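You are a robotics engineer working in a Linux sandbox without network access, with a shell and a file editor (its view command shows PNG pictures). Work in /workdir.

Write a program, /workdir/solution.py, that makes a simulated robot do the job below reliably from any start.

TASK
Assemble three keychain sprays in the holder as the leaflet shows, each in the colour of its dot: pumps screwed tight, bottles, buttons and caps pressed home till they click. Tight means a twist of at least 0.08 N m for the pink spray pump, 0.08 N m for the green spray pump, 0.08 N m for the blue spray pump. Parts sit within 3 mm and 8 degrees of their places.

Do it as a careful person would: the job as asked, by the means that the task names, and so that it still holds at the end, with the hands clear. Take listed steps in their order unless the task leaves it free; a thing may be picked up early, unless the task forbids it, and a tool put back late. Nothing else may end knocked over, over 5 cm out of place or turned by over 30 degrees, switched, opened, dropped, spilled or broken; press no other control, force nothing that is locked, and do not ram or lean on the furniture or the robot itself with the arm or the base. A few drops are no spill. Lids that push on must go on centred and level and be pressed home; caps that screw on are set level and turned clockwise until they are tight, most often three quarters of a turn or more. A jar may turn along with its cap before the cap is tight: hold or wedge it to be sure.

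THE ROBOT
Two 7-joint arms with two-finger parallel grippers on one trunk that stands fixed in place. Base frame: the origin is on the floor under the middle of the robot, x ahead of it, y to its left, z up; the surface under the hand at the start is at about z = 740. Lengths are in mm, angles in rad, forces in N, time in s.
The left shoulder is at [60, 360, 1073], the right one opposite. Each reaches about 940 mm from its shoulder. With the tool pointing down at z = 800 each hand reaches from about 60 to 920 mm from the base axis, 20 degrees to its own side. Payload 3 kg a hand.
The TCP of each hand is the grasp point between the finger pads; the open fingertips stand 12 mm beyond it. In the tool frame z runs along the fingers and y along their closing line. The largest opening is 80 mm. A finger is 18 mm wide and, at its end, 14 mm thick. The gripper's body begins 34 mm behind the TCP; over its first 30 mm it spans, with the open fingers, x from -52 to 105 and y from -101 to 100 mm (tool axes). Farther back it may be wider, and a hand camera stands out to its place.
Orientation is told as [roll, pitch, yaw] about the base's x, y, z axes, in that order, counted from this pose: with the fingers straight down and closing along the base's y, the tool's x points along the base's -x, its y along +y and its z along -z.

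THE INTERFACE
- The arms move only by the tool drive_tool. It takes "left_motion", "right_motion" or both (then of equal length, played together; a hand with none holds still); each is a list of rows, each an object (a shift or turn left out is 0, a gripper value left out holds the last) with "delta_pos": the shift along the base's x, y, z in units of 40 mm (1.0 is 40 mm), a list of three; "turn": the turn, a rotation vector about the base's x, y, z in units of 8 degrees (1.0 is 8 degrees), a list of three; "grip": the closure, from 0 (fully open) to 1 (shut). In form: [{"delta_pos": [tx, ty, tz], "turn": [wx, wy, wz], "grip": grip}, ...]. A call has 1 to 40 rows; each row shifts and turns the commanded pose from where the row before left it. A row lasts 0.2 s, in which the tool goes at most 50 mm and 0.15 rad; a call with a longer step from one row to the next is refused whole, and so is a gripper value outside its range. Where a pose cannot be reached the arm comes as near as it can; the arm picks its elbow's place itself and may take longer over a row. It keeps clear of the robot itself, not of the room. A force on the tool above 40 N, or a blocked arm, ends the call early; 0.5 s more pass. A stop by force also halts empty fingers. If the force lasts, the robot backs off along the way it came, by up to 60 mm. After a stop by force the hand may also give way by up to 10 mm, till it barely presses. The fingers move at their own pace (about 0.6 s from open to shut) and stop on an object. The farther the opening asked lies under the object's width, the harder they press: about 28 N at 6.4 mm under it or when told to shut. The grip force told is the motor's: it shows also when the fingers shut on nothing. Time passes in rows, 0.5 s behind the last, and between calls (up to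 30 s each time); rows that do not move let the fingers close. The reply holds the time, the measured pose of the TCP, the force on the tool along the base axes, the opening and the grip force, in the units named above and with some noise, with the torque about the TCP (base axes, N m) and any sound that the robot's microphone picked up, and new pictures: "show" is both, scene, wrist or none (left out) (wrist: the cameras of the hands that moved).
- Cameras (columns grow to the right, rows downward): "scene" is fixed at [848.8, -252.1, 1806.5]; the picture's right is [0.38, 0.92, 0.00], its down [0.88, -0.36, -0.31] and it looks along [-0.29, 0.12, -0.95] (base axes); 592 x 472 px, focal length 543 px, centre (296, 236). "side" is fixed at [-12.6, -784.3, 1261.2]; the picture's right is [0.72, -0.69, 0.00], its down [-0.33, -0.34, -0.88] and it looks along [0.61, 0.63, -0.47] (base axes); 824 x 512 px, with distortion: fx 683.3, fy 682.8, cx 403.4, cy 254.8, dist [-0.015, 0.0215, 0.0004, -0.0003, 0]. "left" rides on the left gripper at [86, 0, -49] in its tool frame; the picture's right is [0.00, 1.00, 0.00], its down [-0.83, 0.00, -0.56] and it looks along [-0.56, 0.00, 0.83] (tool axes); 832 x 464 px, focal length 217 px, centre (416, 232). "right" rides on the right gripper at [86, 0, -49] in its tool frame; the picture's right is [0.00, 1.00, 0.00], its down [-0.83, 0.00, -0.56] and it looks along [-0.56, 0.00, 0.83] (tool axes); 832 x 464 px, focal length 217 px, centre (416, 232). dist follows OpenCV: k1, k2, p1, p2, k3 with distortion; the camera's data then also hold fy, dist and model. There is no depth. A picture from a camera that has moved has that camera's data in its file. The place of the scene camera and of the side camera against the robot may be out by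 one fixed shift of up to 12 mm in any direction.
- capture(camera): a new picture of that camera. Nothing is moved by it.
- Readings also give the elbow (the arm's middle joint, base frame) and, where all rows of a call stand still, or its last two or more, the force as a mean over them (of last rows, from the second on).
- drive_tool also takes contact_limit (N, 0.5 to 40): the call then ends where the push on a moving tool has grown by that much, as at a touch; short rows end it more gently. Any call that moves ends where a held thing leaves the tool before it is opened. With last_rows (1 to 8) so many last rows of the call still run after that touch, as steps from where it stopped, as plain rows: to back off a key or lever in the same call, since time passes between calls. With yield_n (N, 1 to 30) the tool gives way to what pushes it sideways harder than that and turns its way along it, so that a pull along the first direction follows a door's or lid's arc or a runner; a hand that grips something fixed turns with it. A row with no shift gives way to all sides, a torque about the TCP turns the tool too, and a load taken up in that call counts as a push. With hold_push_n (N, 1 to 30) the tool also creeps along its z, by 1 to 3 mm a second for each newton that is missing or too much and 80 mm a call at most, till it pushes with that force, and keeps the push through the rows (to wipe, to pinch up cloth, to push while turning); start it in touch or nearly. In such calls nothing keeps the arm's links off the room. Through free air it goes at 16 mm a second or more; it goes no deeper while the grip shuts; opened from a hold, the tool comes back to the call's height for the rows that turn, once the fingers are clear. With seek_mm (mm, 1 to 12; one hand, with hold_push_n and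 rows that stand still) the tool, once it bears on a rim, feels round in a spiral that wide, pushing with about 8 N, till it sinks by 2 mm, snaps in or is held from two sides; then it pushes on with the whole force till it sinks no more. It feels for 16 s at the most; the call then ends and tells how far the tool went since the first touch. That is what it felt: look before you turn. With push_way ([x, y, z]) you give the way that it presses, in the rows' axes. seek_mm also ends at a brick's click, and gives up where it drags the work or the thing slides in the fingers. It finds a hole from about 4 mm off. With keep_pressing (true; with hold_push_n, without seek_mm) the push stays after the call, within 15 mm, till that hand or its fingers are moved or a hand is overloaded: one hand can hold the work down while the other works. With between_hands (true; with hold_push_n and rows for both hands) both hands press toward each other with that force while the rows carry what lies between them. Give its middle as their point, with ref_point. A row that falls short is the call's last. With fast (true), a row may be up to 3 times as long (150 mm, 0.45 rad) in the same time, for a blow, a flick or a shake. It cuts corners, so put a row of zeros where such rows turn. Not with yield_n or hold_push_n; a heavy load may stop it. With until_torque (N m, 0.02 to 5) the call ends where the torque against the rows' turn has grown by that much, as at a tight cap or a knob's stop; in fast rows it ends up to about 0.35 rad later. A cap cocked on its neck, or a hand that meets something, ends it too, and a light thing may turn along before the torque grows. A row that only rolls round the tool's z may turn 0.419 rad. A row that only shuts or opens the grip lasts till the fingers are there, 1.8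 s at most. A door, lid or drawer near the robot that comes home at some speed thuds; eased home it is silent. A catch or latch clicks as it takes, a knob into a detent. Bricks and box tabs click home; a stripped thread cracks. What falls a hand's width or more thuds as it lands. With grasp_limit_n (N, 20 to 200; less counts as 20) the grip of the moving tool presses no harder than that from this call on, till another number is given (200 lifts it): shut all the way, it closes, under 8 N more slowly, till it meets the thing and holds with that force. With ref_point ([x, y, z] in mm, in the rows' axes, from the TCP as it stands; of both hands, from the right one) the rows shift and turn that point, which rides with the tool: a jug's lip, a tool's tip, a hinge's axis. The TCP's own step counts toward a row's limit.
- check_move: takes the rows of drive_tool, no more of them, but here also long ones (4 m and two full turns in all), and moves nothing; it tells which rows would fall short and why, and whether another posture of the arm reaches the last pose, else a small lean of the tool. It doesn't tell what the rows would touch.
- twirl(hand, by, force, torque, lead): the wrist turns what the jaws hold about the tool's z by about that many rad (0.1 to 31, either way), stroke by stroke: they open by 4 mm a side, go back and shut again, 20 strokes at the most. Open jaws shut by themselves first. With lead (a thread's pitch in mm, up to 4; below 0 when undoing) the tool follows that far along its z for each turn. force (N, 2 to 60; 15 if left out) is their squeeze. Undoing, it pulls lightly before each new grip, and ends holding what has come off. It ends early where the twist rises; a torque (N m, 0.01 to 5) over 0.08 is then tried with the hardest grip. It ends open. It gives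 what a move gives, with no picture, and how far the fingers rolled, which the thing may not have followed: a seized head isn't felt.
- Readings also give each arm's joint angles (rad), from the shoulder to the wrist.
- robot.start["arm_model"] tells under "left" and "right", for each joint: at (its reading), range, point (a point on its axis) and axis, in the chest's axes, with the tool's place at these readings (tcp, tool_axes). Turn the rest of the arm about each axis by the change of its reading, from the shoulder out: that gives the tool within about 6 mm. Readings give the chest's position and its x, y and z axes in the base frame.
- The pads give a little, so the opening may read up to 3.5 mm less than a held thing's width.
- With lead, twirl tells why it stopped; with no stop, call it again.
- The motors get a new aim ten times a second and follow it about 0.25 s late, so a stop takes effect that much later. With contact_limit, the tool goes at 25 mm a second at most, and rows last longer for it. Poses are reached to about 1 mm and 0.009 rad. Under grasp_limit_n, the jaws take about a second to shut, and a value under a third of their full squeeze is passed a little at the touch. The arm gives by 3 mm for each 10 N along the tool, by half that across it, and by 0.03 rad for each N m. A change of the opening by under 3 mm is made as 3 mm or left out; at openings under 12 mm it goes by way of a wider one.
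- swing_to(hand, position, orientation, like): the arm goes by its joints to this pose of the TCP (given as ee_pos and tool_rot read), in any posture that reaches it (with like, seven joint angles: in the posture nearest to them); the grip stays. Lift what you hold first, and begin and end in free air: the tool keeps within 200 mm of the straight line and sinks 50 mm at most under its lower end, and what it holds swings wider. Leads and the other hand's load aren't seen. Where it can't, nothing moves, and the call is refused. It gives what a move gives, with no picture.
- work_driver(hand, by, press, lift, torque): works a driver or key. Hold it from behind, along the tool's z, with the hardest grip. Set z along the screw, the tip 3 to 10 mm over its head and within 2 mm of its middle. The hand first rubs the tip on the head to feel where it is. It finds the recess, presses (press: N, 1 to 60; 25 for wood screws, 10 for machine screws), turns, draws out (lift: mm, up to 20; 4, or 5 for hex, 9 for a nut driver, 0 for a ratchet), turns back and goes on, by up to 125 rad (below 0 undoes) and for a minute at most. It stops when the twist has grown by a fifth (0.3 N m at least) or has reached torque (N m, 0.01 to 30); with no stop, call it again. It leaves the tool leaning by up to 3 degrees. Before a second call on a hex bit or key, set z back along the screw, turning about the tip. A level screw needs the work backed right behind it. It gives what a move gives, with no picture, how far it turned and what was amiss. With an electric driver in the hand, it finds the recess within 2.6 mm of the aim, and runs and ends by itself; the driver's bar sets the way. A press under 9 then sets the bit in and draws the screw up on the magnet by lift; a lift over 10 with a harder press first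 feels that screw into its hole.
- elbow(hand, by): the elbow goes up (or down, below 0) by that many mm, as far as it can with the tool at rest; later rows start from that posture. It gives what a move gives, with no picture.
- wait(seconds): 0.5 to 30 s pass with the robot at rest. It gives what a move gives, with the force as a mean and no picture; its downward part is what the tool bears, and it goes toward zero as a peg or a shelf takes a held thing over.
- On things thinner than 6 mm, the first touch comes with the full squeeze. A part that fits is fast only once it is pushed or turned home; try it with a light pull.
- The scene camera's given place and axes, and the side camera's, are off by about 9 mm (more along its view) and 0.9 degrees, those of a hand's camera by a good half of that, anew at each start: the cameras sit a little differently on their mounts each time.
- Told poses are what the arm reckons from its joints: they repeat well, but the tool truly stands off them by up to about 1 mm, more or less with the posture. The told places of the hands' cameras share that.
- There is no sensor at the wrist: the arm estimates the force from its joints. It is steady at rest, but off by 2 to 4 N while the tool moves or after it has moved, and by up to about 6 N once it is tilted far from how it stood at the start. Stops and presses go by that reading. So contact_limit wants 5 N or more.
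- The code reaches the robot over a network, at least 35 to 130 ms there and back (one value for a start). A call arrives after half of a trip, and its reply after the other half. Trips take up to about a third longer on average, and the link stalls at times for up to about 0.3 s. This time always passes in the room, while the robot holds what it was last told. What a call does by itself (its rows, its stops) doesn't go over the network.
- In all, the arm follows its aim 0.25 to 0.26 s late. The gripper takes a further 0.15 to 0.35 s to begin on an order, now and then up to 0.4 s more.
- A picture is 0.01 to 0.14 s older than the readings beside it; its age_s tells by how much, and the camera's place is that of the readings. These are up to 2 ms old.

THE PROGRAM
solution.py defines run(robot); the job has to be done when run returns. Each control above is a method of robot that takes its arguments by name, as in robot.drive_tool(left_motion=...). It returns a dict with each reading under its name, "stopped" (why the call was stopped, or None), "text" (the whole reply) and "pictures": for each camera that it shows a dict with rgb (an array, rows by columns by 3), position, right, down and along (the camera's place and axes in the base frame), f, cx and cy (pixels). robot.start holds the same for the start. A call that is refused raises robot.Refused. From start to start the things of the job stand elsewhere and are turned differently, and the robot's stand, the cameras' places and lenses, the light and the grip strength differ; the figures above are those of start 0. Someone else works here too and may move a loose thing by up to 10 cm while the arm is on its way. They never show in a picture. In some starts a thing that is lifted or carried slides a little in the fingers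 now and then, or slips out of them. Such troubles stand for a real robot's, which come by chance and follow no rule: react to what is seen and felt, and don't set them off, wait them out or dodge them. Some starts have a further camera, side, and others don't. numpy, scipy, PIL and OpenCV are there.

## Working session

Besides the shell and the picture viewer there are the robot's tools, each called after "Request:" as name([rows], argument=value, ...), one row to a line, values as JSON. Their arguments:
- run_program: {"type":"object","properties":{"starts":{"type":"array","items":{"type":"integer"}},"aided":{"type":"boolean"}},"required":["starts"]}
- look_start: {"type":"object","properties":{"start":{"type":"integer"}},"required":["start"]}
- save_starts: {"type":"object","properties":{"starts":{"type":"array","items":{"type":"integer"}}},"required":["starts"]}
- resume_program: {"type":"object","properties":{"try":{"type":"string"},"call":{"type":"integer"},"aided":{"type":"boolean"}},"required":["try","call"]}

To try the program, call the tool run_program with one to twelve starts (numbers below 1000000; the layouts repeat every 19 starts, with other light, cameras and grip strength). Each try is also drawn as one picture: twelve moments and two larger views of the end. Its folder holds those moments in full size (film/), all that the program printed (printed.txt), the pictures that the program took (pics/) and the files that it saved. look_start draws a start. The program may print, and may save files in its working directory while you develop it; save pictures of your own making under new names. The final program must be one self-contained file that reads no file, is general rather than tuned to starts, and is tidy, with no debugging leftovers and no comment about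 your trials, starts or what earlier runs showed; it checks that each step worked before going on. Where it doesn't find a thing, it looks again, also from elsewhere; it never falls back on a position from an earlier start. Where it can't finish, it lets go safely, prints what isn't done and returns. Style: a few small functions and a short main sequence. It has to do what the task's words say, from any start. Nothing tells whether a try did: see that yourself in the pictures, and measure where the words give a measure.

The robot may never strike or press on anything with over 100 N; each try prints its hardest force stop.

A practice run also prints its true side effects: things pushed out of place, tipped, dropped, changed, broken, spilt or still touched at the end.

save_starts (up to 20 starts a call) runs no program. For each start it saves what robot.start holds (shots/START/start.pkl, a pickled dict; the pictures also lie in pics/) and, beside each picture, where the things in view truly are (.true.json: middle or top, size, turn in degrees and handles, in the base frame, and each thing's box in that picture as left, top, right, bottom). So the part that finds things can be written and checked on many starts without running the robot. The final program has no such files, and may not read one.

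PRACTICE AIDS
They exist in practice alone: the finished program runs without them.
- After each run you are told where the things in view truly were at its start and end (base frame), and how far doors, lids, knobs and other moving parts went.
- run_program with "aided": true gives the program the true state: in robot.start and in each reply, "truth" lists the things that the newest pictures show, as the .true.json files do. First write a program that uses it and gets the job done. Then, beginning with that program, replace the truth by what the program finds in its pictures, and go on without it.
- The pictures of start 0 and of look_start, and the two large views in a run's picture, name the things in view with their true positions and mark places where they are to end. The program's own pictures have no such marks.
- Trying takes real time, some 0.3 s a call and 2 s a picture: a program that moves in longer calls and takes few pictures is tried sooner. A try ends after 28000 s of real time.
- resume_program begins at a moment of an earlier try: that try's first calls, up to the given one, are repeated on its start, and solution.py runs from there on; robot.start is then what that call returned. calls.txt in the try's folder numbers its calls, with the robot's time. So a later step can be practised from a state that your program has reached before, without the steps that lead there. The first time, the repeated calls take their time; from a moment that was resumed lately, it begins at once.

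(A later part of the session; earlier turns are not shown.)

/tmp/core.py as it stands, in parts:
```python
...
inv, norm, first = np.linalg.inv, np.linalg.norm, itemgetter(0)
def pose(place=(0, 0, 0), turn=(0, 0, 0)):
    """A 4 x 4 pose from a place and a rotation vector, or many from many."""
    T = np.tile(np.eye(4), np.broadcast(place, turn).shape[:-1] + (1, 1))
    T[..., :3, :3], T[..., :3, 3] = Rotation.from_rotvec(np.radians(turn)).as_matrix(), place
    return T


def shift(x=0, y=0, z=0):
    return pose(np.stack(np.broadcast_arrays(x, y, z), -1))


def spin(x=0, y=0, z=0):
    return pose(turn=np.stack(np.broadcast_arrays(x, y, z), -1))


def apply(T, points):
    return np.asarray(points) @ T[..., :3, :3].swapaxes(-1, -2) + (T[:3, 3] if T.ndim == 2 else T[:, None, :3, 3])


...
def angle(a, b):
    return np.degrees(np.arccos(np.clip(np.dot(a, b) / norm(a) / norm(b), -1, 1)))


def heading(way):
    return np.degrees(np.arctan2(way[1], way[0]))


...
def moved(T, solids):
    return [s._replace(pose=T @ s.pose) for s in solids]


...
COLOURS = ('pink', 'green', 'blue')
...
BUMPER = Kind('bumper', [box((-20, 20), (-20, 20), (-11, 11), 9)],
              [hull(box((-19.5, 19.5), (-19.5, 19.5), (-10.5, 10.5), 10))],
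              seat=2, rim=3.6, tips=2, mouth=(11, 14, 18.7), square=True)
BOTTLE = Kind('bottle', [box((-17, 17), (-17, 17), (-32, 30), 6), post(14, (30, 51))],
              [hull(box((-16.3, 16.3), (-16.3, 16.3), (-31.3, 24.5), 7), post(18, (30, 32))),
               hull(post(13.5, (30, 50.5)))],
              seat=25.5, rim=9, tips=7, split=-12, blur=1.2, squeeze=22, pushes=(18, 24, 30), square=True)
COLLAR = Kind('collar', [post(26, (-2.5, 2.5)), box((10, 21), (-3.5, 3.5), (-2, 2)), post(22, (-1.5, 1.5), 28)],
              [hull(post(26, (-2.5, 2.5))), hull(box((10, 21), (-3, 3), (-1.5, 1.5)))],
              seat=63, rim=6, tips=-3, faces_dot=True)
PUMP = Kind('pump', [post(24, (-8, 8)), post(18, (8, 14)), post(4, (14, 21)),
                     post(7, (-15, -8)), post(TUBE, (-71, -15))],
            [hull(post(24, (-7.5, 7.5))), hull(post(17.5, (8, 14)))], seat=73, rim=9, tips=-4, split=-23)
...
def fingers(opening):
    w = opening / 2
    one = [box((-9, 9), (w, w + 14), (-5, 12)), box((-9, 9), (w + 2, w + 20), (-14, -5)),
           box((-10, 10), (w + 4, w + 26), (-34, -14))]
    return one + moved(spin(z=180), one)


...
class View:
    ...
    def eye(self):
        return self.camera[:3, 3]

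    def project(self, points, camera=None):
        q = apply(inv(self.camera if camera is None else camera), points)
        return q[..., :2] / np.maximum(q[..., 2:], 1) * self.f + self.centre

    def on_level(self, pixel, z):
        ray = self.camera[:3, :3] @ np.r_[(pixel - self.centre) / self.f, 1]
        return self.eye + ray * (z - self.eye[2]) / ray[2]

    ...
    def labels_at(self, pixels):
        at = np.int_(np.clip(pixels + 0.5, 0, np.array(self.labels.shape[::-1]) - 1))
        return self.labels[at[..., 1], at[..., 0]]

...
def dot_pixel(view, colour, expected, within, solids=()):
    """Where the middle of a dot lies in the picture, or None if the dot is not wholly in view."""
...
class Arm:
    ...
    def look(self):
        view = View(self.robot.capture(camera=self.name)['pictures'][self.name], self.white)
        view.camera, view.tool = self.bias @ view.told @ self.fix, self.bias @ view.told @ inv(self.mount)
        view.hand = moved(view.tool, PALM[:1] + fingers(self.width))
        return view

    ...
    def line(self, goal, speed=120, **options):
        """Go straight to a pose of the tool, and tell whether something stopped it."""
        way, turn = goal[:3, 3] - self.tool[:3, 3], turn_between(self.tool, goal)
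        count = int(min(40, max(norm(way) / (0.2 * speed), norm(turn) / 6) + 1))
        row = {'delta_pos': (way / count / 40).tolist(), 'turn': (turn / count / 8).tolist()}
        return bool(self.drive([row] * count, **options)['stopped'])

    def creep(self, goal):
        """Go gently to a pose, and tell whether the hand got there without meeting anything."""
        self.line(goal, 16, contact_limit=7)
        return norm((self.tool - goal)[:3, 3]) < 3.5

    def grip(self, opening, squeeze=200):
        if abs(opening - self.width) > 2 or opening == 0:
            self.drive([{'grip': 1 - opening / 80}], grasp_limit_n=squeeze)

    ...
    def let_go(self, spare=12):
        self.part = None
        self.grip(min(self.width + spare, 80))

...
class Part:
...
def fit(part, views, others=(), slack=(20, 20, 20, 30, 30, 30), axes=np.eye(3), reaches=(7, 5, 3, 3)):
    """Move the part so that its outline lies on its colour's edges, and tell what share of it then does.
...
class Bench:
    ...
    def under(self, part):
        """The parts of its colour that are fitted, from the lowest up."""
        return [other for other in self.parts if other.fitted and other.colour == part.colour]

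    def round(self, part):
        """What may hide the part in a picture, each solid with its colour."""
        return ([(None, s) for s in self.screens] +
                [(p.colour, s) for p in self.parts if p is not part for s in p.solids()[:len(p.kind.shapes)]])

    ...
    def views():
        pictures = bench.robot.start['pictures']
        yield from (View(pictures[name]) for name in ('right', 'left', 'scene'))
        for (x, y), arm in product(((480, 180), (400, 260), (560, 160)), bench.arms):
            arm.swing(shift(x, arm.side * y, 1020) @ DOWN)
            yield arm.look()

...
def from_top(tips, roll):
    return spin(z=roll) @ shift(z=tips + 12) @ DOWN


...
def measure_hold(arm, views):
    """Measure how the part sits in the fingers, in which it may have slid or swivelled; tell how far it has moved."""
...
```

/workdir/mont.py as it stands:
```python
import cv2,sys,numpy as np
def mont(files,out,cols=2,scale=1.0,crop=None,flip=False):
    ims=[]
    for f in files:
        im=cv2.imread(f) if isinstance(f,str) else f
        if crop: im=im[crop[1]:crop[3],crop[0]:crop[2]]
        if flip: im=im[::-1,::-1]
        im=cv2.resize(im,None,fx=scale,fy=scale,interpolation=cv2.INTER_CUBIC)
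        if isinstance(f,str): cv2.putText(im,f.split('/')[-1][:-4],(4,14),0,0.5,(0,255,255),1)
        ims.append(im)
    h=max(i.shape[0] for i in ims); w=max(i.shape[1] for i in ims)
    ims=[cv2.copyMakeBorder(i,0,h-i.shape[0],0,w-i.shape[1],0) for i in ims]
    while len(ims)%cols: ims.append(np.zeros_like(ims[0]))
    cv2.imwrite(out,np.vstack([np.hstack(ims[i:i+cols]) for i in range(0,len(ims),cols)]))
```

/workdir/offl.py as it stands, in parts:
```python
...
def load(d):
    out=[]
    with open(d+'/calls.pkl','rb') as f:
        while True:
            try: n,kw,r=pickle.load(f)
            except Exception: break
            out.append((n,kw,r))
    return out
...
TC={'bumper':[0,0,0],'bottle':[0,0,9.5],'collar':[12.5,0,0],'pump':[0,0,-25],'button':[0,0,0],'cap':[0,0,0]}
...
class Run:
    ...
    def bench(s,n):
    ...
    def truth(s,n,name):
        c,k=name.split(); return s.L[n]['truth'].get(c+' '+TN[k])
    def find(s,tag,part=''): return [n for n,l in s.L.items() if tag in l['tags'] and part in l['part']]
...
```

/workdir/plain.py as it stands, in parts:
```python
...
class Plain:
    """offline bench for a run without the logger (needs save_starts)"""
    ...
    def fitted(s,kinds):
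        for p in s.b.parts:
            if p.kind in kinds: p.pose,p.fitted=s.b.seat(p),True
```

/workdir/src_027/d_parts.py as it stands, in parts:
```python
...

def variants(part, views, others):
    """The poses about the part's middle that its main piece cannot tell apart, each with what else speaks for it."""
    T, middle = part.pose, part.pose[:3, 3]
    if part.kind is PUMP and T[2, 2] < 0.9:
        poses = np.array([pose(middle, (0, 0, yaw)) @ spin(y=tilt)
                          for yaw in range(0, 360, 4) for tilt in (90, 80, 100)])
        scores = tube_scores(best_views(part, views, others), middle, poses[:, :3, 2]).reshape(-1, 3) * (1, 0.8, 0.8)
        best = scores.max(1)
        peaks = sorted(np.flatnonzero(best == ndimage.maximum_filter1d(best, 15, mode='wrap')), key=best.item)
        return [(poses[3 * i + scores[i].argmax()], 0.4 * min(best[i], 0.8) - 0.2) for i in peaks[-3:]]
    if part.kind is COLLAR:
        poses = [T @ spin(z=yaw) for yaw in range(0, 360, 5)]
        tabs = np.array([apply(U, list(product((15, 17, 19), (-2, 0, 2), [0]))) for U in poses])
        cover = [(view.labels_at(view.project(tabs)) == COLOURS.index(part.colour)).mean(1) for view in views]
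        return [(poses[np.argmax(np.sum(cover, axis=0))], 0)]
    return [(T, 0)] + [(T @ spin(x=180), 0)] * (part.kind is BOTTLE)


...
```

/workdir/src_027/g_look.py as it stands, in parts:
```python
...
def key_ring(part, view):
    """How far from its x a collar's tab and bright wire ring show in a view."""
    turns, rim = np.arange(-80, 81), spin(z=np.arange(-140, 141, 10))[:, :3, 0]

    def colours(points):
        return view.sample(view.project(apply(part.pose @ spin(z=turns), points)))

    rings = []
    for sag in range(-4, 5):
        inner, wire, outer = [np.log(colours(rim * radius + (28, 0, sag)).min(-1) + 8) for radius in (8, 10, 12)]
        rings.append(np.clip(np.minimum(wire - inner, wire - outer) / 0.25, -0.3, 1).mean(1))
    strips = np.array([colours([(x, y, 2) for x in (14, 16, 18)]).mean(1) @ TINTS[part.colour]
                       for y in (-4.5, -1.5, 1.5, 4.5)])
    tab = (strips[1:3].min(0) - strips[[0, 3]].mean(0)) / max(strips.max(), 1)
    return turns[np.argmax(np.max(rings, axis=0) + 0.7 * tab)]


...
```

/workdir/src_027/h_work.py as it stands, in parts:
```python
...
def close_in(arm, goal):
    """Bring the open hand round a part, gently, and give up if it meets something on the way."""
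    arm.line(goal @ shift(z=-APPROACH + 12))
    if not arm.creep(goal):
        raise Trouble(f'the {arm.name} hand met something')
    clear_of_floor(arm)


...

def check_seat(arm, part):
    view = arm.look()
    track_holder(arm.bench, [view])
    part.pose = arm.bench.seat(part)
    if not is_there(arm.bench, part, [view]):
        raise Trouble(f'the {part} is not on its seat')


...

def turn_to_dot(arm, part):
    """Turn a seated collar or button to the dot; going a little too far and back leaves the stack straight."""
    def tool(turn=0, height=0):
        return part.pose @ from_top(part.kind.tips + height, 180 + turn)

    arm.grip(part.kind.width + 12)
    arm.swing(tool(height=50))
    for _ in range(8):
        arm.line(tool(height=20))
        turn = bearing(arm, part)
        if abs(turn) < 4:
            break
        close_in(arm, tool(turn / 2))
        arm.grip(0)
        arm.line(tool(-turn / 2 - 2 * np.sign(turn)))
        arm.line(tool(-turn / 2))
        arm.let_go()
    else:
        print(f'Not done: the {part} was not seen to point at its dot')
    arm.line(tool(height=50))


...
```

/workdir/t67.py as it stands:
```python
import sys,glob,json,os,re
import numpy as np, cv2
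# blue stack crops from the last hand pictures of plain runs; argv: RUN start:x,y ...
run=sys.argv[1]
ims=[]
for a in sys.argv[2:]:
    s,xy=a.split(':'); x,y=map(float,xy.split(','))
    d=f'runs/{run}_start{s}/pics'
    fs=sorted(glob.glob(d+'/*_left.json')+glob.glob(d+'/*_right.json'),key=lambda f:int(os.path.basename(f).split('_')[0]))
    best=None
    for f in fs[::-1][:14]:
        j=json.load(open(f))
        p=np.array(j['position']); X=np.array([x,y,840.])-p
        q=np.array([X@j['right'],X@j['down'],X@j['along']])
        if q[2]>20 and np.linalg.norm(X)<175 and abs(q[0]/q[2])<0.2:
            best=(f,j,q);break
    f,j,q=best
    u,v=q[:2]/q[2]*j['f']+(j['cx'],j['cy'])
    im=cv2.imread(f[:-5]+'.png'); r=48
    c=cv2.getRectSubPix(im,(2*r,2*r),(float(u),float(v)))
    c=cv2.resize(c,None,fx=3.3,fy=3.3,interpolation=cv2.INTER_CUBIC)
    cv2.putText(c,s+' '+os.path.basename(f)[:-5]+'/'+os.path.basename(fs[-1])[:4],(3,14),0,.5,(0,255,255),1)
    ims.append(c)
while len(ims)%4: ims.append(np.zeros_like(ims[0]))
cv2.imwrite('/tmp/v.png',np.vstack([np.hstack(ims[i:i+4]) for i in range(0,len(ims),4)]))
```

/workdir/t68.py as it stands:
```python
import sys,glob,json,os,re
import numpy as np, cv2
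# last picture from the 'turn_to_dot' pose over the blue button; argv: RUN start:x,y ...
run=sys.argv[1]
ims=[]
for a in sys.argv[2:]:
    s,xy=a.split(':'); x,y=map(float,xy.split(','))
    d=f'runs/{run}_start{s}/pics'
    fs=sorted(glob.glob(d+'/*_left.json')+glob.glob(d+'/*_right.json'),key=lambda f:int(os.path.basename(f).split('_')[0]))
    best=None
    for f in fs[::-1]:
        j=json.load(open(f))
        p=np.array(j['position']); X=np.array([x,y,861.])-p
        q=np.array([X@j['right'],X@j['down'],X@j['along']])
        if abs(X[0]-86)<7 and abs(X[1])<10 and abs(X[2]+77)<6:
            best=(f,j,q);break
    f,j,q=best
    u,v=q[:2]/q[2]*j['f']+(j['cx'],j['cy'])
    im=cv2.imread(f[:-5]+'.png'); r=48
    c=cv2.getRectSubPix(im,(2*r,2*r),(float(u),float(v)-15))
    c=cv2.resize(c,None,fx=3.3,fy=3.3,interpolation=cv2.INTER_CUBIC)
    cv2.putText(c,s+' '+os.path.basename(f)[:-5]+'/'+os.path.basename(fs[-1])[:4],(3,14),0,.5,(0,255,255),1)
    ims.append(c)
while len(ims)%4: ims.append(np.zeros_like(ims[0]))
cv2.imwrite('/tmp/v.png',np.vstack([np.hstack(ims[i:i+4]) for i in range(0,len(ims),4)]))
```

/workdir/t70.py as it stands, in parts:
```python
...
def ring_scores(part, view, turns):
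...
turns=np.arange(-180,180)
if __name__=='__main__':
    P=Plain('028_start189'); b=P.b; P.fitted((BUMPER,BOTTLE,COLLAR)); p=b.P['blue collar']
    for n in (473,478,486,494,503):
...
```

```bash
cd /workdir && cat > t72.py <<'EOF'
from offl import *
for d in sorted(glob.glob('runs/01[58]_*')+glob.glob('runs/02[456]_*')):
    L=[l.rstrip() for l in open(d+'/events.txt') if l[:4].strip().isdigit()]
    C=None
    for i,l in enumerate(L):
        if 'slipped' in l and 'slipped' not in L[i-1]:
            C=C or load(d); n=int(l.split()[0]); r=C[n][2]; kw=C[n][1]
            h=kw.get('hand') or ('left' if 'left_motion' in kw else 'right')
            k=max(j for j in range(n) if C[j][0]=='drive_tool' and any(x.get('grip')==1 for x in C[j][1].get(h+'_motion',[])))
            print(d[5:],l.split('the ')[1][:13],C[n][0],'calls since grip',n-k,'t',round(r['time_s']-C[k][2]['time_s'],1),'pos',np.round(r[h+'_ee_pos']),'from',np.round(C[k][2][h+'_ee_pos']))
EOF
python t72.py
```

```text
015_start60 pink button s drive_tool calls since grip 2 t 2.9 pos [ 522. -245.  826.] from [ 522. -245.  762.]
015_start63 green bumper  swing_to calls since grip 3 t 4.0 pos [657.  89. 832.] from [642. 199. 774.]
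015_start69 green cap sli drive_tool calls since grip 2 t 2.5 pos [ 568. -235.  821.] from [ 569. -235.  770.]
015_start71 green collar  drive_tool calls since grip 2 t 2.4 pos [556. 212. 833.] from [556. 212. 769.]
015_start71 green collar  drive_tool calls since grip 5 t 5.0 pos [684. 331. 778.] from [689. 327. 760.]
015_start71 green collar  drive_tool calls since grip 2 t 2.3 pos [678. 334. 824.] from [679. 335. 760.]
018_start104 pink cap slip drive_tool calls since grip 2 t 2.0 pos [ 444. -341.  820.] from [ 445. -341.  771.]
018_start112 blue pump sli swing_to calls since grip 8 t 21.7 pos [ 670. -319.  893.] from [ 809. -338.  766.]
024_start120 green collar  drive_tool calls since grip 2 t 2.0 pos [555. 160. 802.] from [555. 160. 771.]
025_start140 pink bumper s swing_to calls since grip 5 t 6.4 pos [590.  35. 830.] from [504.  34. 777.]
025_start140 pink button s drive_tool calls since grip 2 t 2.5 pos [452.  -1. 803.] from [452.  -2. 763.]
025_start149 pink button s swing_to calls since grip 4 t 6.4 pos [ 475. -167.  881.] from [ 457. -185.  762.]
026_start143 blue button s swing_to calls since grip 3 t 8.9 pos [ 803. -298.  847.] from [ 815. -315.  764.]
```

```bash
cd /workdir && cat > t73.py <<'EOF'
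from t70 import *
def new_hold(arm, views):
    kind, tool, others, results = arm.part.kind, arm.tool, arm.bench.round(arm.part), []
    for view in views:
        view.hand = view.hand + moved(tool, fingers(arm.width))
    ray = apply(inv(tool), views[0].eye) - inv(arm.hold)[:3, 3]
    axes = (tool @ spin(y=np.degrees(np.arctan2(ray[0], ray[2]))))[:3, :3]
    for swivel, sunk in product((0, 12, -12, 24, -24), (0, 6)):
        held = Part(kind, arm.part.colour, tool @ shift(z=sunk) @ spin(y=swivel) @ inv(arm.hold))
        share = fit(held, views, others, (4, 0.8, 4 if views[1:] else 0.6, 0.2, 2, 0.2), axes, (9, 7, 5, 3, 3))
        results.append((share - abs(swivel) / 120 - sunk / 60, held.pose))
    share, held.pose = max(results, key=first)
    r,t=ring_scores(held,views[0],turns); s=r+.7*t
    held.pose=held.pose@spin(z=turns[s.argmax()]); y1=heading(held.pose[:3,0])
    fit(held, views, others, (0.5, 0.5, 0.5, 0.2, 0.2, 9), tool[:3, :3], (4, 3))
    return share,s.max(),s[np.abs((turns-turns[s.argmax()]+180)%360-180)>25].max(),y1,held.pose
w=lambda a:(a+180)%360-180
P=Plain('028_start189'); b=P.b; P.fitted((BUMPER,BOTTLE,COLLAR)); p=b.P['blue collar']; p.pose=None; p.fitted=False
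for z in (-5,-3,-1,0):
  for x in (-1,1):
    a,v=P.look(465,24.8); a.part=p; a.hold=from_top(z,180)@shift(x)
    sh,s,s2,y1,T=new_hold(a,[v]); print(z,x,np.round([sh,s,s2,y1,heading(T[:3,0]),angle(T[:3,2],(0,0,1))],2),T[:3,3])
rows=[]
for d in sorted(glob.glob('runs/018_*')+glob.glob('runs/02[456]_*')):
    R=Run(d)
    for n in R.find('put_on','collar'):
        l=R.L[n]; tr=R.truth(n,l['part'])
        if tr is None: continue
        b=R.bench(n); a=b.arms[l['arm']=='right']; h=a.hold
        sh,s,s2,y1,T=new_hold(a,[R.view(n)]); measure_hold(a,[R.view(n)]); U=a.tool@inv(a.hold)
        e=lambda T:apply(T,TC['collar'])-tr['centre']
        rows.append((sh,s,s2,w(y1-tr['yaw']),w(heading(T[:3,0])-tr['yaw']),w(heading(U[:3,0])-tr['yaw']),w(heading((a.tool@inv(h))[:3,0])-tr['yaw']),norm(e(T)[:2]),norm(e(U)[:2])))
        if np.abs(rows[-1][3:7]).max()>5 or s-s2<.15: print(d,n,l['part'],np.round(rows[-1],2),tr['tilt'])
rows=np.array(rows); print(len(rows)); print(np.quantile(np.abs(rows),[0,.5,.9,1],axis=0))
EOF
export OMP_NUM_THREADS=1 OPENBLAS_NUM_THREADS=1; time python t73.py
```

```text
-5 -1 [  0.45   0.32   0.18 162.84 162.52   0.24] [ 638.59 -124.43  881.83]
-5 1 [  0.45   0.31   0.17 161.84 161.76   1.07] [ 639.98 -124.43  880.97]
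-3 -1 [  0.46   0.3    0.17 161.84 161.84   0.73] [ 639.34 -124.43  881.36]
-3 1 [  0.46   0.28   0.17 161.83 161.65   1.45] [ 640.71 -124.42  880.52]
-1 -1 [  0.46   0.3    0.18 161.84 161.73   1.18] [ 640.13 -124.42  880.87]
-1 1 [  0.45   0.26   0.17 167.83 162.28   1.81] [ 641.48 -124.42  880.06]
0 -1 [  0.46   0.29   0.17 161.83 161.71   1.38] [ 640.54 -124.41  880.62]
0 1 [  0.45   0.26   0.17 167.83 162.26   2.03] [ 641.88 -124.42  879.81]
runs/024_start114 387 pink collar [0.65 0.2  0.11 0.6  1.4  1.6  1.6  1.11 1.17] 0
runs/024_start114 416 green collar [ 0.67  0.31  0.19 -0.52  0.18  0.49  0.49  0.39  0.8 ] 0
runs/024_start114 446 blue collar [0.66 0.32 0.2  2.37 0.47 0.38 0.38 0.24 0.47] 1
runs/024_start115 379 pink collar [0.64 0.32 0.2  0.07 0.48 1.09 1.09 0.86 1.01] 0
runs/024_start118 411 pink collar [ 0.62  0.26  0.25 -0.16  0.4  -0.17 -0.17  0.52  0.35] 0
runs/024_start118 440 green collar [ 0.65  0.26  0.25 -1.29 -0.32 -0.29 -0.29  1.01  0.91] 0
runs/024_start119 338 pink collar [ 0.63  0.22  0.13 -2.78 -0.4   0.23  0.23  0.6   0.62] 0
runs/024_start119 367 green collar [ 0.63  0.24  0.18 -1.29  0.07  0.71  0.71  0.78  0.76] 0
runs/024_start119 396 blue collar [ 0.6   0.22  0.13  1.87 -0.02  0.89  0.89  0.57  0.53] 0
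runs/024_start120 430 green collar [ 0.65  0.4   0.32 -1.16  0.11 -0.17 -0.17  1.42  1.14] 0
runs/024_start121 344 green collar [ 0.67  0.35  0.25 -0.28 -0.07 -0.29 -0.29  0.81  1.06] 0
runs/024_start124 600 pink collar [0.63 0.2  0.16 0.18 0.57 0.17 0.17 1.2  1.43] 0
runs/024_start124 629 green collar [ 0.67  0.24  0.2   1.95  0.11 -0.06 -0.06  1.12  1.14] 0
runs/024_start124 667 blue collar [0.66 0.3  0.17 3.28 0.12 0.29 0.29 0.98 1.39] 0
runs/024_start130 388 pink collar [  0.62   0.32   0.24 171.67 174.06   0.69   0.69  24.68   0.54] 0
runs/024_start130 417 green collar [0.67 0.27 0.15 4.41 0.41 0.41 0.41 0.56 0.48] 0
runs/024_start130 446 blue collar [0.69 0.27 0.22 2.52 0.7  0.52 0.52 0.74 0.59] 0
runs/024_start132 352 pink collar [0.64 0.4  0.37 4.12 0.65 0.11 0.11 0.97 1.06] 0
runs/024_start132 381 green collar [ 0.67  0.42  0.33 -0.12  0.48  0.89  0.89  1.15  1.17] 0
runs/024_start132 411 blue collar [ 0.61  0.34  0.26 -0.    0.68  1.    1.    0.81  0.74] 0
runs/024_start150 434 green collar [ 0.63  0.33  0.32  3.49 -0.08  0.52  0.52  1.36  1.63] 1
runs/025_start133 463 green collar [ 0.66  0.43  0.3   1.74  0.48 -0.29 -0.29  1.35  1.  ] 1
runs/025_start133 493 blue collar [0.62 0.4  0.26 2.59 1.09 1.6  1.6  0.65 0.98] 0
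runs/025_start135 385 pink collar [0.67 0.32 0.19 0.11 0.76 1.11 1.11 0.38 0.46] 0
runs/025_start135 444 blue collar [0.62 0.31 0.2  0.28 0.57 1.29 1.29 0.36 0.4 ] 0
runs/025_start136 351 pink collar [0.65 0.22 0.13 3.78 0.97 0.77 0.77 0.66 0.73] 0
runs/025_start136 380 green collar [ 0.67  0.19  0.14 -0.8   0.17  1.23  1.23  0.53  0.54] 0
runs/025_start136 409 blue collar [ 0.45  0.26  0.19  4.83  0.62 -0.45 40.83  1.38  1.22] 1
runs/025_start138 300 pink collar [ 0.64  0.21  0.15 -1.04  0.52 -0.06 -0.06  1.25  1.03] 0
runs/025_start138 329 green collar [  0.4    0.52   0.2    0.72  -0.34  -0.36 -22.29   0.57   0.79] 2
runs/025_start138 367 blue collar [ 0.66  0.32  0.19 -0.24 -0.51 -0.23 -0.23  0.55  0.32] 0
runs/025_start139 419 green collar [ 0.7   0.31  0.18 -0.8   0.37  1.23  1.23  1.68  1.41] 0
runs/025_start139 449 blue collar [0.69 0.32 0.18 0.22 0.65 1.23 1.23 0.51 0.21] 0
runs/025_start140 447 pink collar [ 0.66  0.33  0.23 -0.51  0.4   0.48  0.48  0.98  0.92] 1
runs/025_start140 476 green collar [ 0.68  0.4   0.38 -0.7  -0.33 -0.72 -0.72  1.5   1.63] 1
runs/025_start140 514 blue collar [0.63 0.34 0.3  4.28 0.36 0.28 0.28 1.18 1.09] 0
runs/025_start141 330 pink collar [0.66 0.26 0.13 1.39 0.84 1.4  1.4  0.79 1.19] 0
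runs/025_start141 359 green collar [  0.68   0.25   0.19 156.47 151.67   1.52   1.52  23.25   1.07] 0
runs/025_start141 389 blue collar [ 0.65  0.26  0.21 -1.71 -0.03  0.29  0.29  1.29  1.34] 0
runs/025_start148 372 pink collar [0.61 0.34 0.24 0.13 0.21 0.11 0.11 0.75 1.18] 0
runs/025_start148 401 green collar [  0.65   0.35   0.34 159.83 151.1   -0.17  -0.17  23.77   0.03] 0
runs/025_start148 431 blue collar [0.63 0.36 0.31 4.01 0.24 0.   0.   0.89 1.21] 0
runs/025_start149 451 green collar [ 0.66  0.32  0.19 -0.41  0.32  0.6   0.6   0.28  0.52] 0
runs/025_start149 480 blue collar [ 0.61  0.36  0.26  2.55  0.16 -0.46 -0.46  0.44  0.62] 0
runs/025_start150 453 green collar [  0.64   0.32   0.31 161.99 155.03   1.     1.    24.7    1.32] 0
runs/025_start150 483 blue collar [ 0.57  0.35  0.29 -0.25 -0.35  0.77  0.77  1.3   1.19] 0
runs/026_start142 340 pink collar [ 0.66  0.2   0.17 -1.1   0.55 -0.11 -0.11  1.08  1.16] 0
runs/026_start142 369 green collar [  0.41   0.4    0.35  -1.4   -1.27  -1.36 -22.4    2.33   2.36] 2
runs/026_start142 400 blue collar [ 0.67  0.22  0.2  -0.38  0.2  -0.4  -0.4   1.45  1.65] 0
runs/026_start143 520 pink collar [0.58 0.37 0.27 0.57 0.71 1.57 1.57 0.95 1.42] 0
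runs/026_start143 579 blue collar [ 0.4   0.38  0.25  5.    0.54 -0.78 28.    1.5   1.3 ] 1
runs/026_start144 347 pink collar [0.65 0.29 0.27 0.12 0.53 0.11 0.11 0.84 0.94] 1
runs/026_start144 376 green collar [  0.67   0.25   0.23 151.05 146.23   0.06   0.06  21.91   2.49] 0
runs/026_start144 405 blue collar [ 0.66  0.27  0.25 -0.01  0.32  1.    1.    1.44  1.37] 0
runs/026_start145 402 pink collar [0.64 0.29 0.18 4.99 0.72 1.   1.   0.72 0.24] 1
runs/026_start145 431 green collar [ 0.67  0.24  0.2  -0.89  0.    0.11  0.11  0.34  0.32] 0
runs/026_start146 342 pink collar [ 0.62  0.23  0.16  3.1   0.13 -0.92 -0.92  0.37  0.29] 0
runs/026_start146 371 green collar [0.66 0.33 0.27 3.13 0.17 0.14 0.14 0.88 0.48] 1
runs/026_start146 400 blue collar [ 0.66  0.28  0.25 -0.79  0.35  0.2   0.2   0.59  0.71] 0
runs/026_start147 362 pink collar [ 0.68  0.14  0.13  3.72 -0.   -0.29 -0.29  0.72  0.71] 0
runs/026_start147 391 green collar [ 0.7   0.27  0.14  2.5   0.06 -0.52 -0.52  0.33  0.54] 0
runs/026_start147 421 blue collar [ 0.67  0.16  0.16 -1.51 -0.59 -0.52 -0.52  0.57  0.93] 0
runs/026_start151 410 pink collar [ 0.66  0.4   0.36 -0.93  0.39  0.06  0.06  0.41  0.83] 0
runs/026_start151 439 green collar [0.66 0.5  0.37 0.15 0.76 1.17 1.17 0.14 0.12] 0
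runs/026_start152 397 pink collar [ 0.65  0.33  0.25 -0.1   0.26 -0.11 -0.11  0.9   1.15] 1
runs/026_start152 426 green collar [  0.65   0.37   0.31 159.75 154.32   0.77   0.77  24.06   0.89] 0
runs/026_start152 456 blue collar [0.63 0.3  0.25 4.7  1.13 1.71 1.71 0.51 0.45] 0
runs/026_start168 420 pink collar [ 0.61  0.31  0.24 -0.24  0.2   0.77  0.77  1.08  1.03] 0
runs/026_start168 478 blue collar [ 0.63  0.33  0.21 -0.4   0.31  0.6   0.6   0.37  0.64] 0
runs/026_start169 426 green collar [ 0.62  0.33  0.2  -1.79 -0.6   0.23  0.23  1.03  0.63] 1
108
[[  0.4    0.14   0.06   0.     0.     0.     0.     0.14   0.03]
 [  0.65   0.33   0.2    1.07   0.37   0.47   0.49   0.82   0.9 ]
 [  0.68   0.43   0.32   4.32   1.     1.25   1.36   1.5    1.38]
 [  0.7    0.58   0.38 171.67 174.06   1.83  40.83  24.7    2.49]]
real	0m46.004s
user	0m43.672s
sys	0m1.700s
```

```bash
cd /workdir && cat > t74.py <<'EOF'
from plain import *
def by_tab(part, views, most=180):
    poses = part.pose @ spin(z=np.arange(-most, most, 5))
    tabs = apply(poses, list(product((15, 17, 19), (-2, 0, 2), [0])))
    return poses[np.argmax(sum((view.labels_at(view.project(tabs)) == COLOURS.index(part.colour)).mean(1) for view in views))]
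def new_hold(arm, views, hold):
    kind, tool, others, results = arm.part.kind, arm.tool, arm.bench.round(arm.part), []
    for view in views:
        view.hand = view.hand + moved(tool, fingers(arm.width))
    ray = apply(inv(tool), views[0].eye) - inv(hold)[:3, 3]
    axes = (tool @ spin(y=np.degrees(np.arctan2(ray[0], ray[2]))))[:3, :3]
    for swivel, sunk in product((0, 12, -12, 24, -24), (0, 6)):
        held = Part(kind, arm.part.colour, tool @ shift(z=sunk) @ spin(y=swivel) @ inv(hold))
        share = fit(held, views, others, (4, 0.8, 4 if views[1:] else 0.6, 0.2, 2, 0.2), axes, (9, 7, 5, 3, 3))
        results.append((share - abs(swivel) / 120 - sunk / 60, held.pose))
    share, held.pose = max(results, key=first)
    held.pose=by_tab(held,views,55)
    fit(held, views, others, (0.5, 0.5, 0.5, 0.2, 0.2, 9), tool[:3, :3], (4, 3))
    return share,held.pose
w=lambda a:(a+180)%360-180
P=Plain('028_start189'); b=P.b; P.fitted((BUMPER,BOTTLE,COLLAR)); p=b.P['blue collar']; p.pose=None; p.fitted=False
for z in (-5,-3,-1,0):
  for x in (-1,1):
    a,v=P.look(465,24.8); a.part=p
    sh,T=new_hold(a,[v],from_top(z,180)@shift(x)); print(z,x,np.round([sh,heading(T[:3,0]),angle(T[:3,2],(0,0,1))],2),T[:3,3])
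rows=[]
for d in sorted(glob.glob('runs/018_*')+glob.glob('runs/02[456]_*')):
    R=Run(d)
    for n in R.find('put_on','collar'):
        l=R.L[n]; tr=R.truth(n,l['part'])
        if tr is None: continue
        b=R.bench(n); a=b.arms[l['arm']=='right']; h=a.hold
        e=lambda T:apply(T,TC['collar'])-tr['centre']
        for dz,dyaw in ((0,0),(3,0),(0,35),(-2,-35)):
            a.hold=spin(z=dyaw)@shift(z=dz)@h
            sh,T=new_hold(a,[R.view(n)],a.hold); measure_hold(a,[R.view(n)]); U=a.tool@inv(a.hold)
            rows.append((dz,dyaw,sh,w(heading(T[:3,0])-tr['yaw']),w(heading(U[:3,0])-tr['yaw']),norm(e(T)[:2]),norm(e(U)[:2])))
rows=np.array(rows)
for k in range(4):
    x=np.abs(rows[k::4]); print(x[0,:2],len(x),'new >5:',(x[:,3]>5).sum(),'old >5:',(x[:,4]>5).sum()); print(np.quantile(x[:,2:],[0,.5,.9,1],axis=0))
EOF
export OMP_NUM_THREADS=1 OPENBLAS_NUM_THREADS=1; time python t74.py
```

```text
-5 -1 [  0.45 162.32   0.25] [ 638.58 -124.41  881.83]
-5 1 [  0.45 161.67   1.07] [ 639.99 -124.44  880.96]
-3 -1 [  0.46 161.88   0.73] [ 639.34 -124.43  881.36]
-3 1 [  0.46 161.62   1.46] [ 640.72 -124.44  880.52]
-1 -1 [  0.46 161.67   1.18] [ 640.14 -124.43  880.87]
-1 1 [  0.45 161.53   1.83] [ 641.48 -124.45  880.06]
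0 -1 [  0.46 161.65   1.39] [ 640.56 -124.43  880.62]
0 1 [  0.45 161.36   2.04] [ 641.89 -124.47  879.82]
[0. 0.] 108 new >5: 0 old >5: 0
[[0.4  0.   0.   0.14 0.03]
 [0.65 0.33 0.47 0.8  0.9 ]
 [0.68 0.77 1.25 1.37 1.38]
 [0.7  1.38 1.83 2.33 2.49]]
[3. 0.] 108 new >5: 0 old >5: 51
[[  0.39   0.     0.     0.21   0.02]
 [  0.64   0.33   1.26   1.     1.97]
 [  0.67   0.83 137.58   2.04  24.6 ]
 [  0.7    1.51 175.22   2.8   25.48]]
[ 0. 35.] 108 new >5: 0 old >5: 0
[[0.38 0.01 0.01 0.16 0.14]
 [0.42 0.33 0.35 0.8  0.81]
 [0.44 0.81 0.78 1.35 1.35]
 [0.57 3.7  1.38 2.61 2.36]]
[ 2. 35.] 108 new >5: 1 old >5: 12
[[ 0.37  0.01  0.02  0.08  0.03]
 [ 0.42  0.3   0.43  1.24  1.36]
 [ 0.43  0.82  6.83  2.    2.41]
 [ 0.47 15.16 40.87  4.89  9.14]]
real	2m3.477s
user	2m0.872s
sys	0m1.939s
```

```bash
cd /workdir && diff -r src src_027 && echo "src == src_027" && cat src/*.py | cmp - solution.py && echo "solution == src"; ls runs | tail -3; grep -n "COLLAR" src/*.py
```

```text
src == src_027
solution == src
028_start205
028_start206
028_start207
src/b_model.py:56:COLLAR = Kind('collar', [post(26, (-2.5, 2.5)), box((10, 21), (-3.5, 3.5), (-2, 2)), post(22, (-1.5, 1.5), 28)],
src/b_model.py:66:KINDS = (BUMPER, BOTTLE, COLLAR, PUMP, BUTTON, CAP)
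src/d_parts.py:135:    if part.kind is COLLAR:
src/d_parts.py:146:    if part.kind in (PUMP, COLLAR):
src/f_grasp.py:25:             for roll in rolls(kind) for higher in (0, 2 if kind is COLLAR else 4)]
src/f_grasp.py:29:        for lower in {PUMP: (0, 15), COLLAR: ()}.get(kind, [0]):
src/f_grasp.py:43:    if kind not in (BOTTLE, COLLAR):
src/g_look.py:7:    ways = [spin(z=round(heading(T[2]) / 90) * 90 if kind.square else heading(T[2]))[:3, 0]] * (kind is not COLLAR)
src/g_look.py:193:        if kind is COLLAR:
src/g_look.py:203:    if kind is COLLAR:
src/h_work.py:285:    if part.kind is COLLAR:
```

```bash
cd /workdir && python - <<'EOF'
def sub(f,a,b):
    s=open(f).read(); assert s.count(a)==1,(f,a); open(f,'w').write(s.replace(a,b))
sub('src/d_parts.py','''def variants(part, views, others):''','''def by_tab(part, views, most=180):
    """A collar's pose, turned by at most so much till its tab lies where its colour shows."""
    poses = part.pose @ spin(z=np.arange(-most, most, 5))
    tabs = apply(poses, list(product((15, 17, 19), (-2, 0, 2), [0])))
    cover = [(view.labels_at(view.project(tabs)) == COLOURS.index(part.colour)).mean(1) for view in views]
    return poses[np.argmax(np.sum(cover, axis=0))]


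def variants(part, views, others):''')
sub('src/d_parts.py','''        poses = [T @ spin(z=yaw) for yaw in range(0, 360, 5)]
        tabs = np.array([apply(U, list(product((15, 17, 19), (-2, 0, 2), [0]))) for U in poses])
        cover = [(view.labels_at(view.project(tabs)) == COLOURS.index(part.colour)).mean(1) for view in views]
        return [(poses[np.argmax(np.sum(cover, axis=0))], 0)]
''','''        return [(by_tab(part, views), 0)]
''')
sub('src/g_look.py','''        if kind is COLLAR:
            held.pose = variants(held, views, others)[0][0]
''','')
sub('src/g_look.py','''    if kind is COLLAR:
        fit(held,''','''    if kind is COLLAR:
        held.pose = by_tab(held, views, 55)     # the tab cannot get past the fingers
        fit(held,''')
sub('src/g_look.py','''np.arange(-80, 81), spin''','''np.arange(-180, 180), spin''')
sub('src/h_work.py','''def turn_to_dot(arm, part):
    """Turn a seated collar or button to the dot; going a little too far and back leaves the stack straight."""
''','''def stroke(part, turn):
    """The hand's rolls before and after it turns back a part that points so far off; they keep it clear of a tab."""
    step, tab = np.clip(turn, -70, 70), turn - 180 * np.sign(turn) * (abs(turn) > 120)
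    start = np.clip(step / 2, tab - 20, tab + 20) if part.kind is COLLAR else step / 2
    return start, start - step


def turn_to_dot(arm, part):
    """Turn a seated collar or button to the dot; going a little too far and back leaves the stack straight."""
''')
sub('src/h_work.py','''        close_in(arm, tool(turn / 2))
        arm.grip(0)
        arm.line(tool(-turn / 2 - 2 * np.sign(turn)))
        arm.line(tool(-turn / 2))
        arm.let_go()
    else:''','''        start, end = stroke(part, turn)
        arm.line(tool(start, 20))
        if arm.creep(tool(start)):
            arm.grip(0)
            arm.line(tool(end - 2 * np.sign(turn)))
            arm.line(tool(end))
            arm.let_go()
        arm.line(shift(z=20) @ arm.tool)
    else:''')
sub('src/h_work.py','''    check_seat(arm, part)
    if part.kind.faces_dot:
        turn_to_dot(arm, part)
    elif part.kind is PUMP:     # the screwing may have turned the collar
        turn_to_dot(arm, bench.under(part)[-1])
    part.fitted = True
''','''    check_seat(arm, part)
    part.fitted = True
    if part.kind.faces_dot:
        turn_to_dot(arm, part)
    elif part.kind is PUMP:     # the screwing may have turned the collar
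        turn_to_dot(arm, bench.under(part)[-2])
''')
EOF
sed -n '/^def bearing/,/^def turn_over/p' src/h_work.py; python lint.py
python t68.py 028 183:641,-74 184:541,-74 185:641,-73 186:691,-73 187:591,26 188:697,-72 190:641,-124 205:691,-73 206:591,26 207:697,-74 194:541,26 194:541,106; cp /tmp/v.png /tmp/v1.png
python t67.py 028 183:641,-74 184:541,-74 185:641,-73 186:691,-73 187:591,26 188:697,-72 190:641,-124 205:691,-73 206:591,26 207:697,-74 194:541,26
```

```text
def bearing(arm, part):
    """How far from the dot a seated collar's ring or button's nozzle points; a quarter turn if it is hidden."""
    view = arm.look()
    if part.kind is COLLAR:
        return key_ring(part, view)
    turn, seen = nozzle(arm.bench, part, view)
    return turn if seen else 90


def stroke(part, turn):
    """The hand's rolls before and after it turns back a part that points so far off; they keep it clear of a tab."""
    step, tab = np.clip(turn, -70, 70), turn - 180 * np.sign(turn) * (abs(turn) > 120)
    start = np.clip(step / 2, tab - 20, tab + 20) if part.kind is COLLAR else step / 2
    return start, start - step


def turn_to_dot(arm, part):
    """Turn a seated collar or button to the dot; going a little too far and back leaves the stack straight."""
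    def tool(turn=0, height=0):
        return part.pose @ from_top(part.kind.tips + height, 180 + turn)

    arm.grip(part.kind.width + 12)
    arm.swing(tool(height=50))
    for _ in range(8):
        arm.line(tool(height=20))
        turn = bearing(arm, part)
        if abs(turn) < 4:
            break
        start, end = stroke(part, turn)
        arm.line(tool(start, 20))
        if arm.creep(tool(start)):
            arm.grip(0)
            arm.line(tool(end - 2 * np.sign(turn)))
            arm.line(tool(end))
            arm.let_go()
        arm.line(shift(z=20) @ arm.tool)
    else:
        print(f'Not done: the {part} was not seen to point at its dot')
    arm.line(tool(height=50))


def turn_over(arm):
long calibrate 25
long loose_options 33
unused run 1779
1788 lines; 0 over 120
```

View /tmp/v1.png

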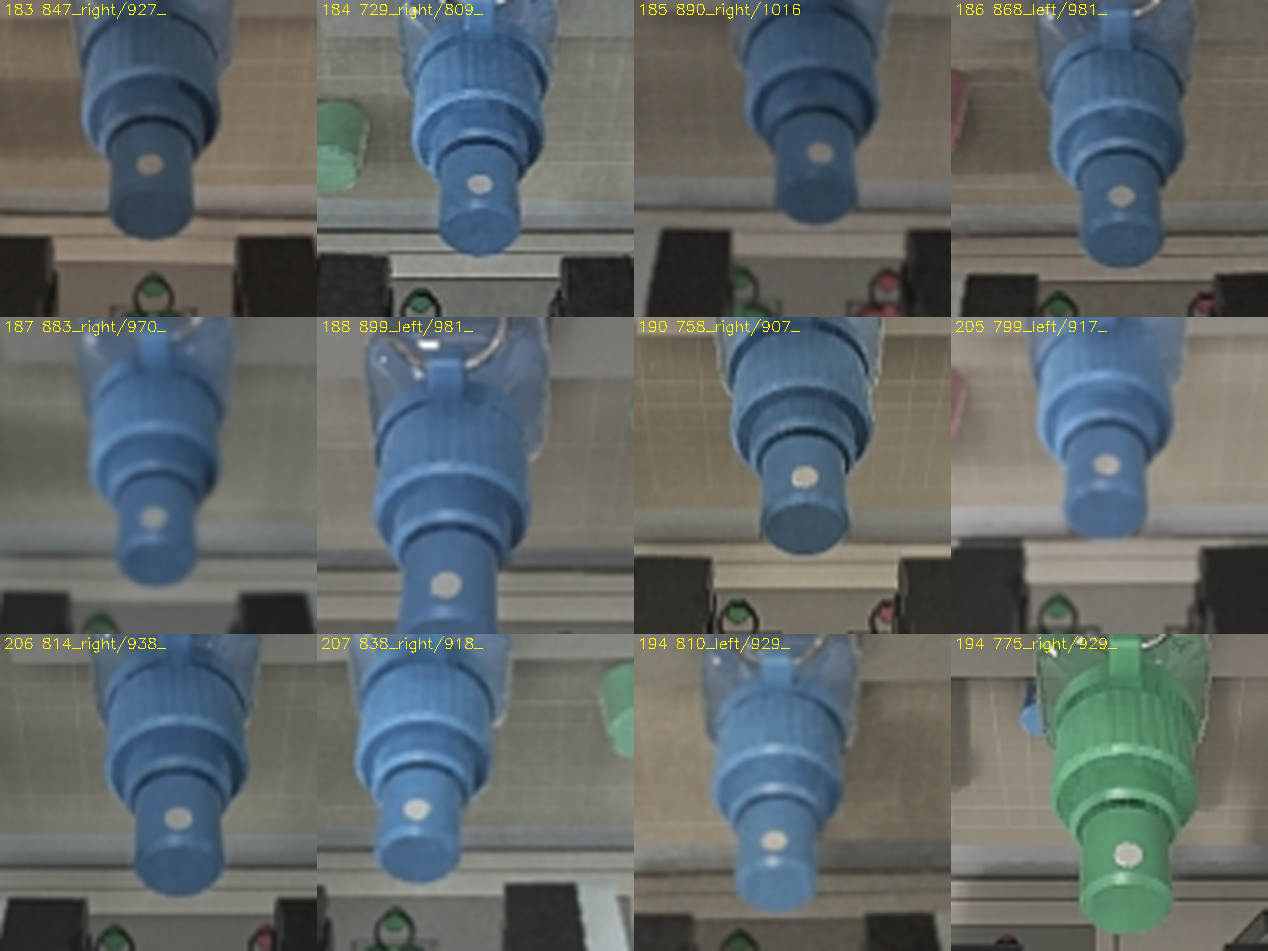

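View /tmp/v.png

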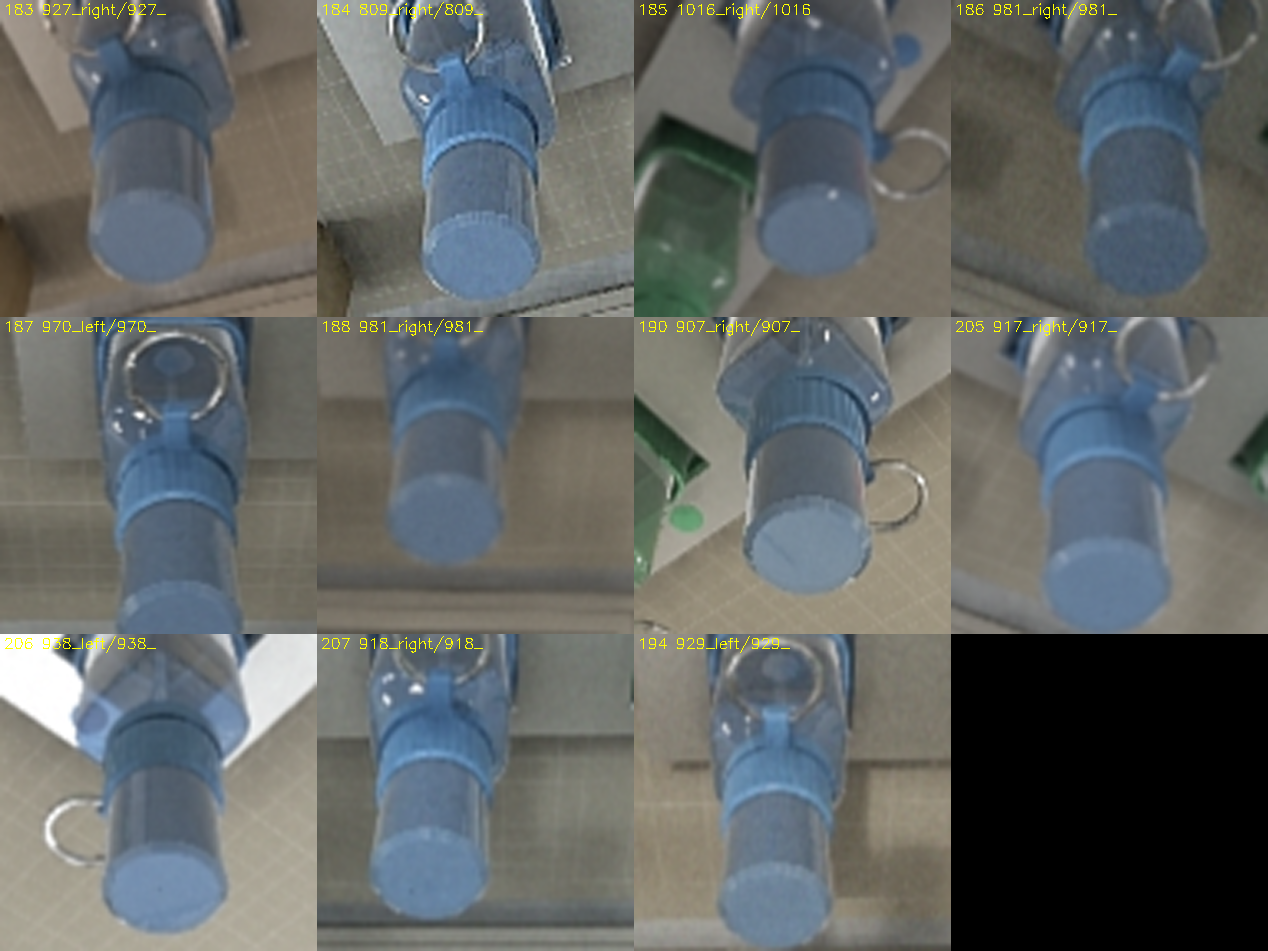

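```bash
cd /workdir && cat > t75.py <<'EOF'
from plain import *
P=Plain(sys.argv[1]); b=P.b; print('start',b.holder[:3,3],heading(b.holder[:3,0])); last=b.holder
for n in P.ns:
    a,v=P.look(n,45)
    if norm(v.eye[:2]-b.holder[:2,3])>260: continue
    rows=[]
    for c,d in b.dots.items():
        px=dot_pixel(v,c,apply(last,d),12)
        if px is not None: rows.append(v.on_level(px,last[2,3])-apply(b.holder,d))
    if rows and n<420: print(n,a.name[0],np.round(np.mean(rows,0)[:2],1),len(rows),end=' | ')
EOF
export OMP_NUM_THREADS=1 OPENBLAS_NUM_THREADS=1; python t75.py 028_start188; echo; ls -d runs/02[456]_* | awk -F start '{ if ($2%19==17) print $0 }'
```

```text
start [691.43   7.71 766.89] 0.21624711854352122
6 l [ 0.5 -0. ] 3 | 8 l [-0.2  0.1] 3 | 19 l [-0.2 -0.4] 3 | 26 r [-0.1 -0.2] 3 | 28 r [-0.1  0.3] 3 | 39 r [ 0.2 -0.2] 2 | 145 r [ 1.5 -1.8] 2 | 174 l [5.6 0.5] 2 | 178 l [4.4 0.1] 3 | 181 l [ 4.6 -0.6] 2 | 189 l [ 3.2 -0.4] 1 | 198 l [ 3.2 -0.2] 3 | 216 l [ 4.6 -0.2] 3 | 223 l [ 4.6 -0.3] 3 | 242 l [4.4 0.1] 3 | 244 l [4.  0.4] 3 | 253 l [3.8 0.1] 3 | 261 r [4.7 0.2] 3 | 263 r [4.6 0.6] 3 | 271 r [5.1 0.5] 2 | 291 l [ 3.3 -1.1] 2 | 299 l [ 3.1 -0.4] 2 | 321 l [ 3.7 -2. ] 2 | 322 r [4.9 1. ] 2 | 333 r [4.  0.8] 3 | 347 r [3.8 0.8] 3 | 349 r [4.  0.7] 3 | 377 l [ 4.  -1.6] 2 | 378 r [4.8 1. ] 2 | 389 r [5.2 0.4] 2 | 403 r [ 5.4 -0. ] 2 | 405 r [5.3 0.3] 2 | 
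runs/024_start131
runs/024_start150
runs/025_start150
runs/026_start169
```

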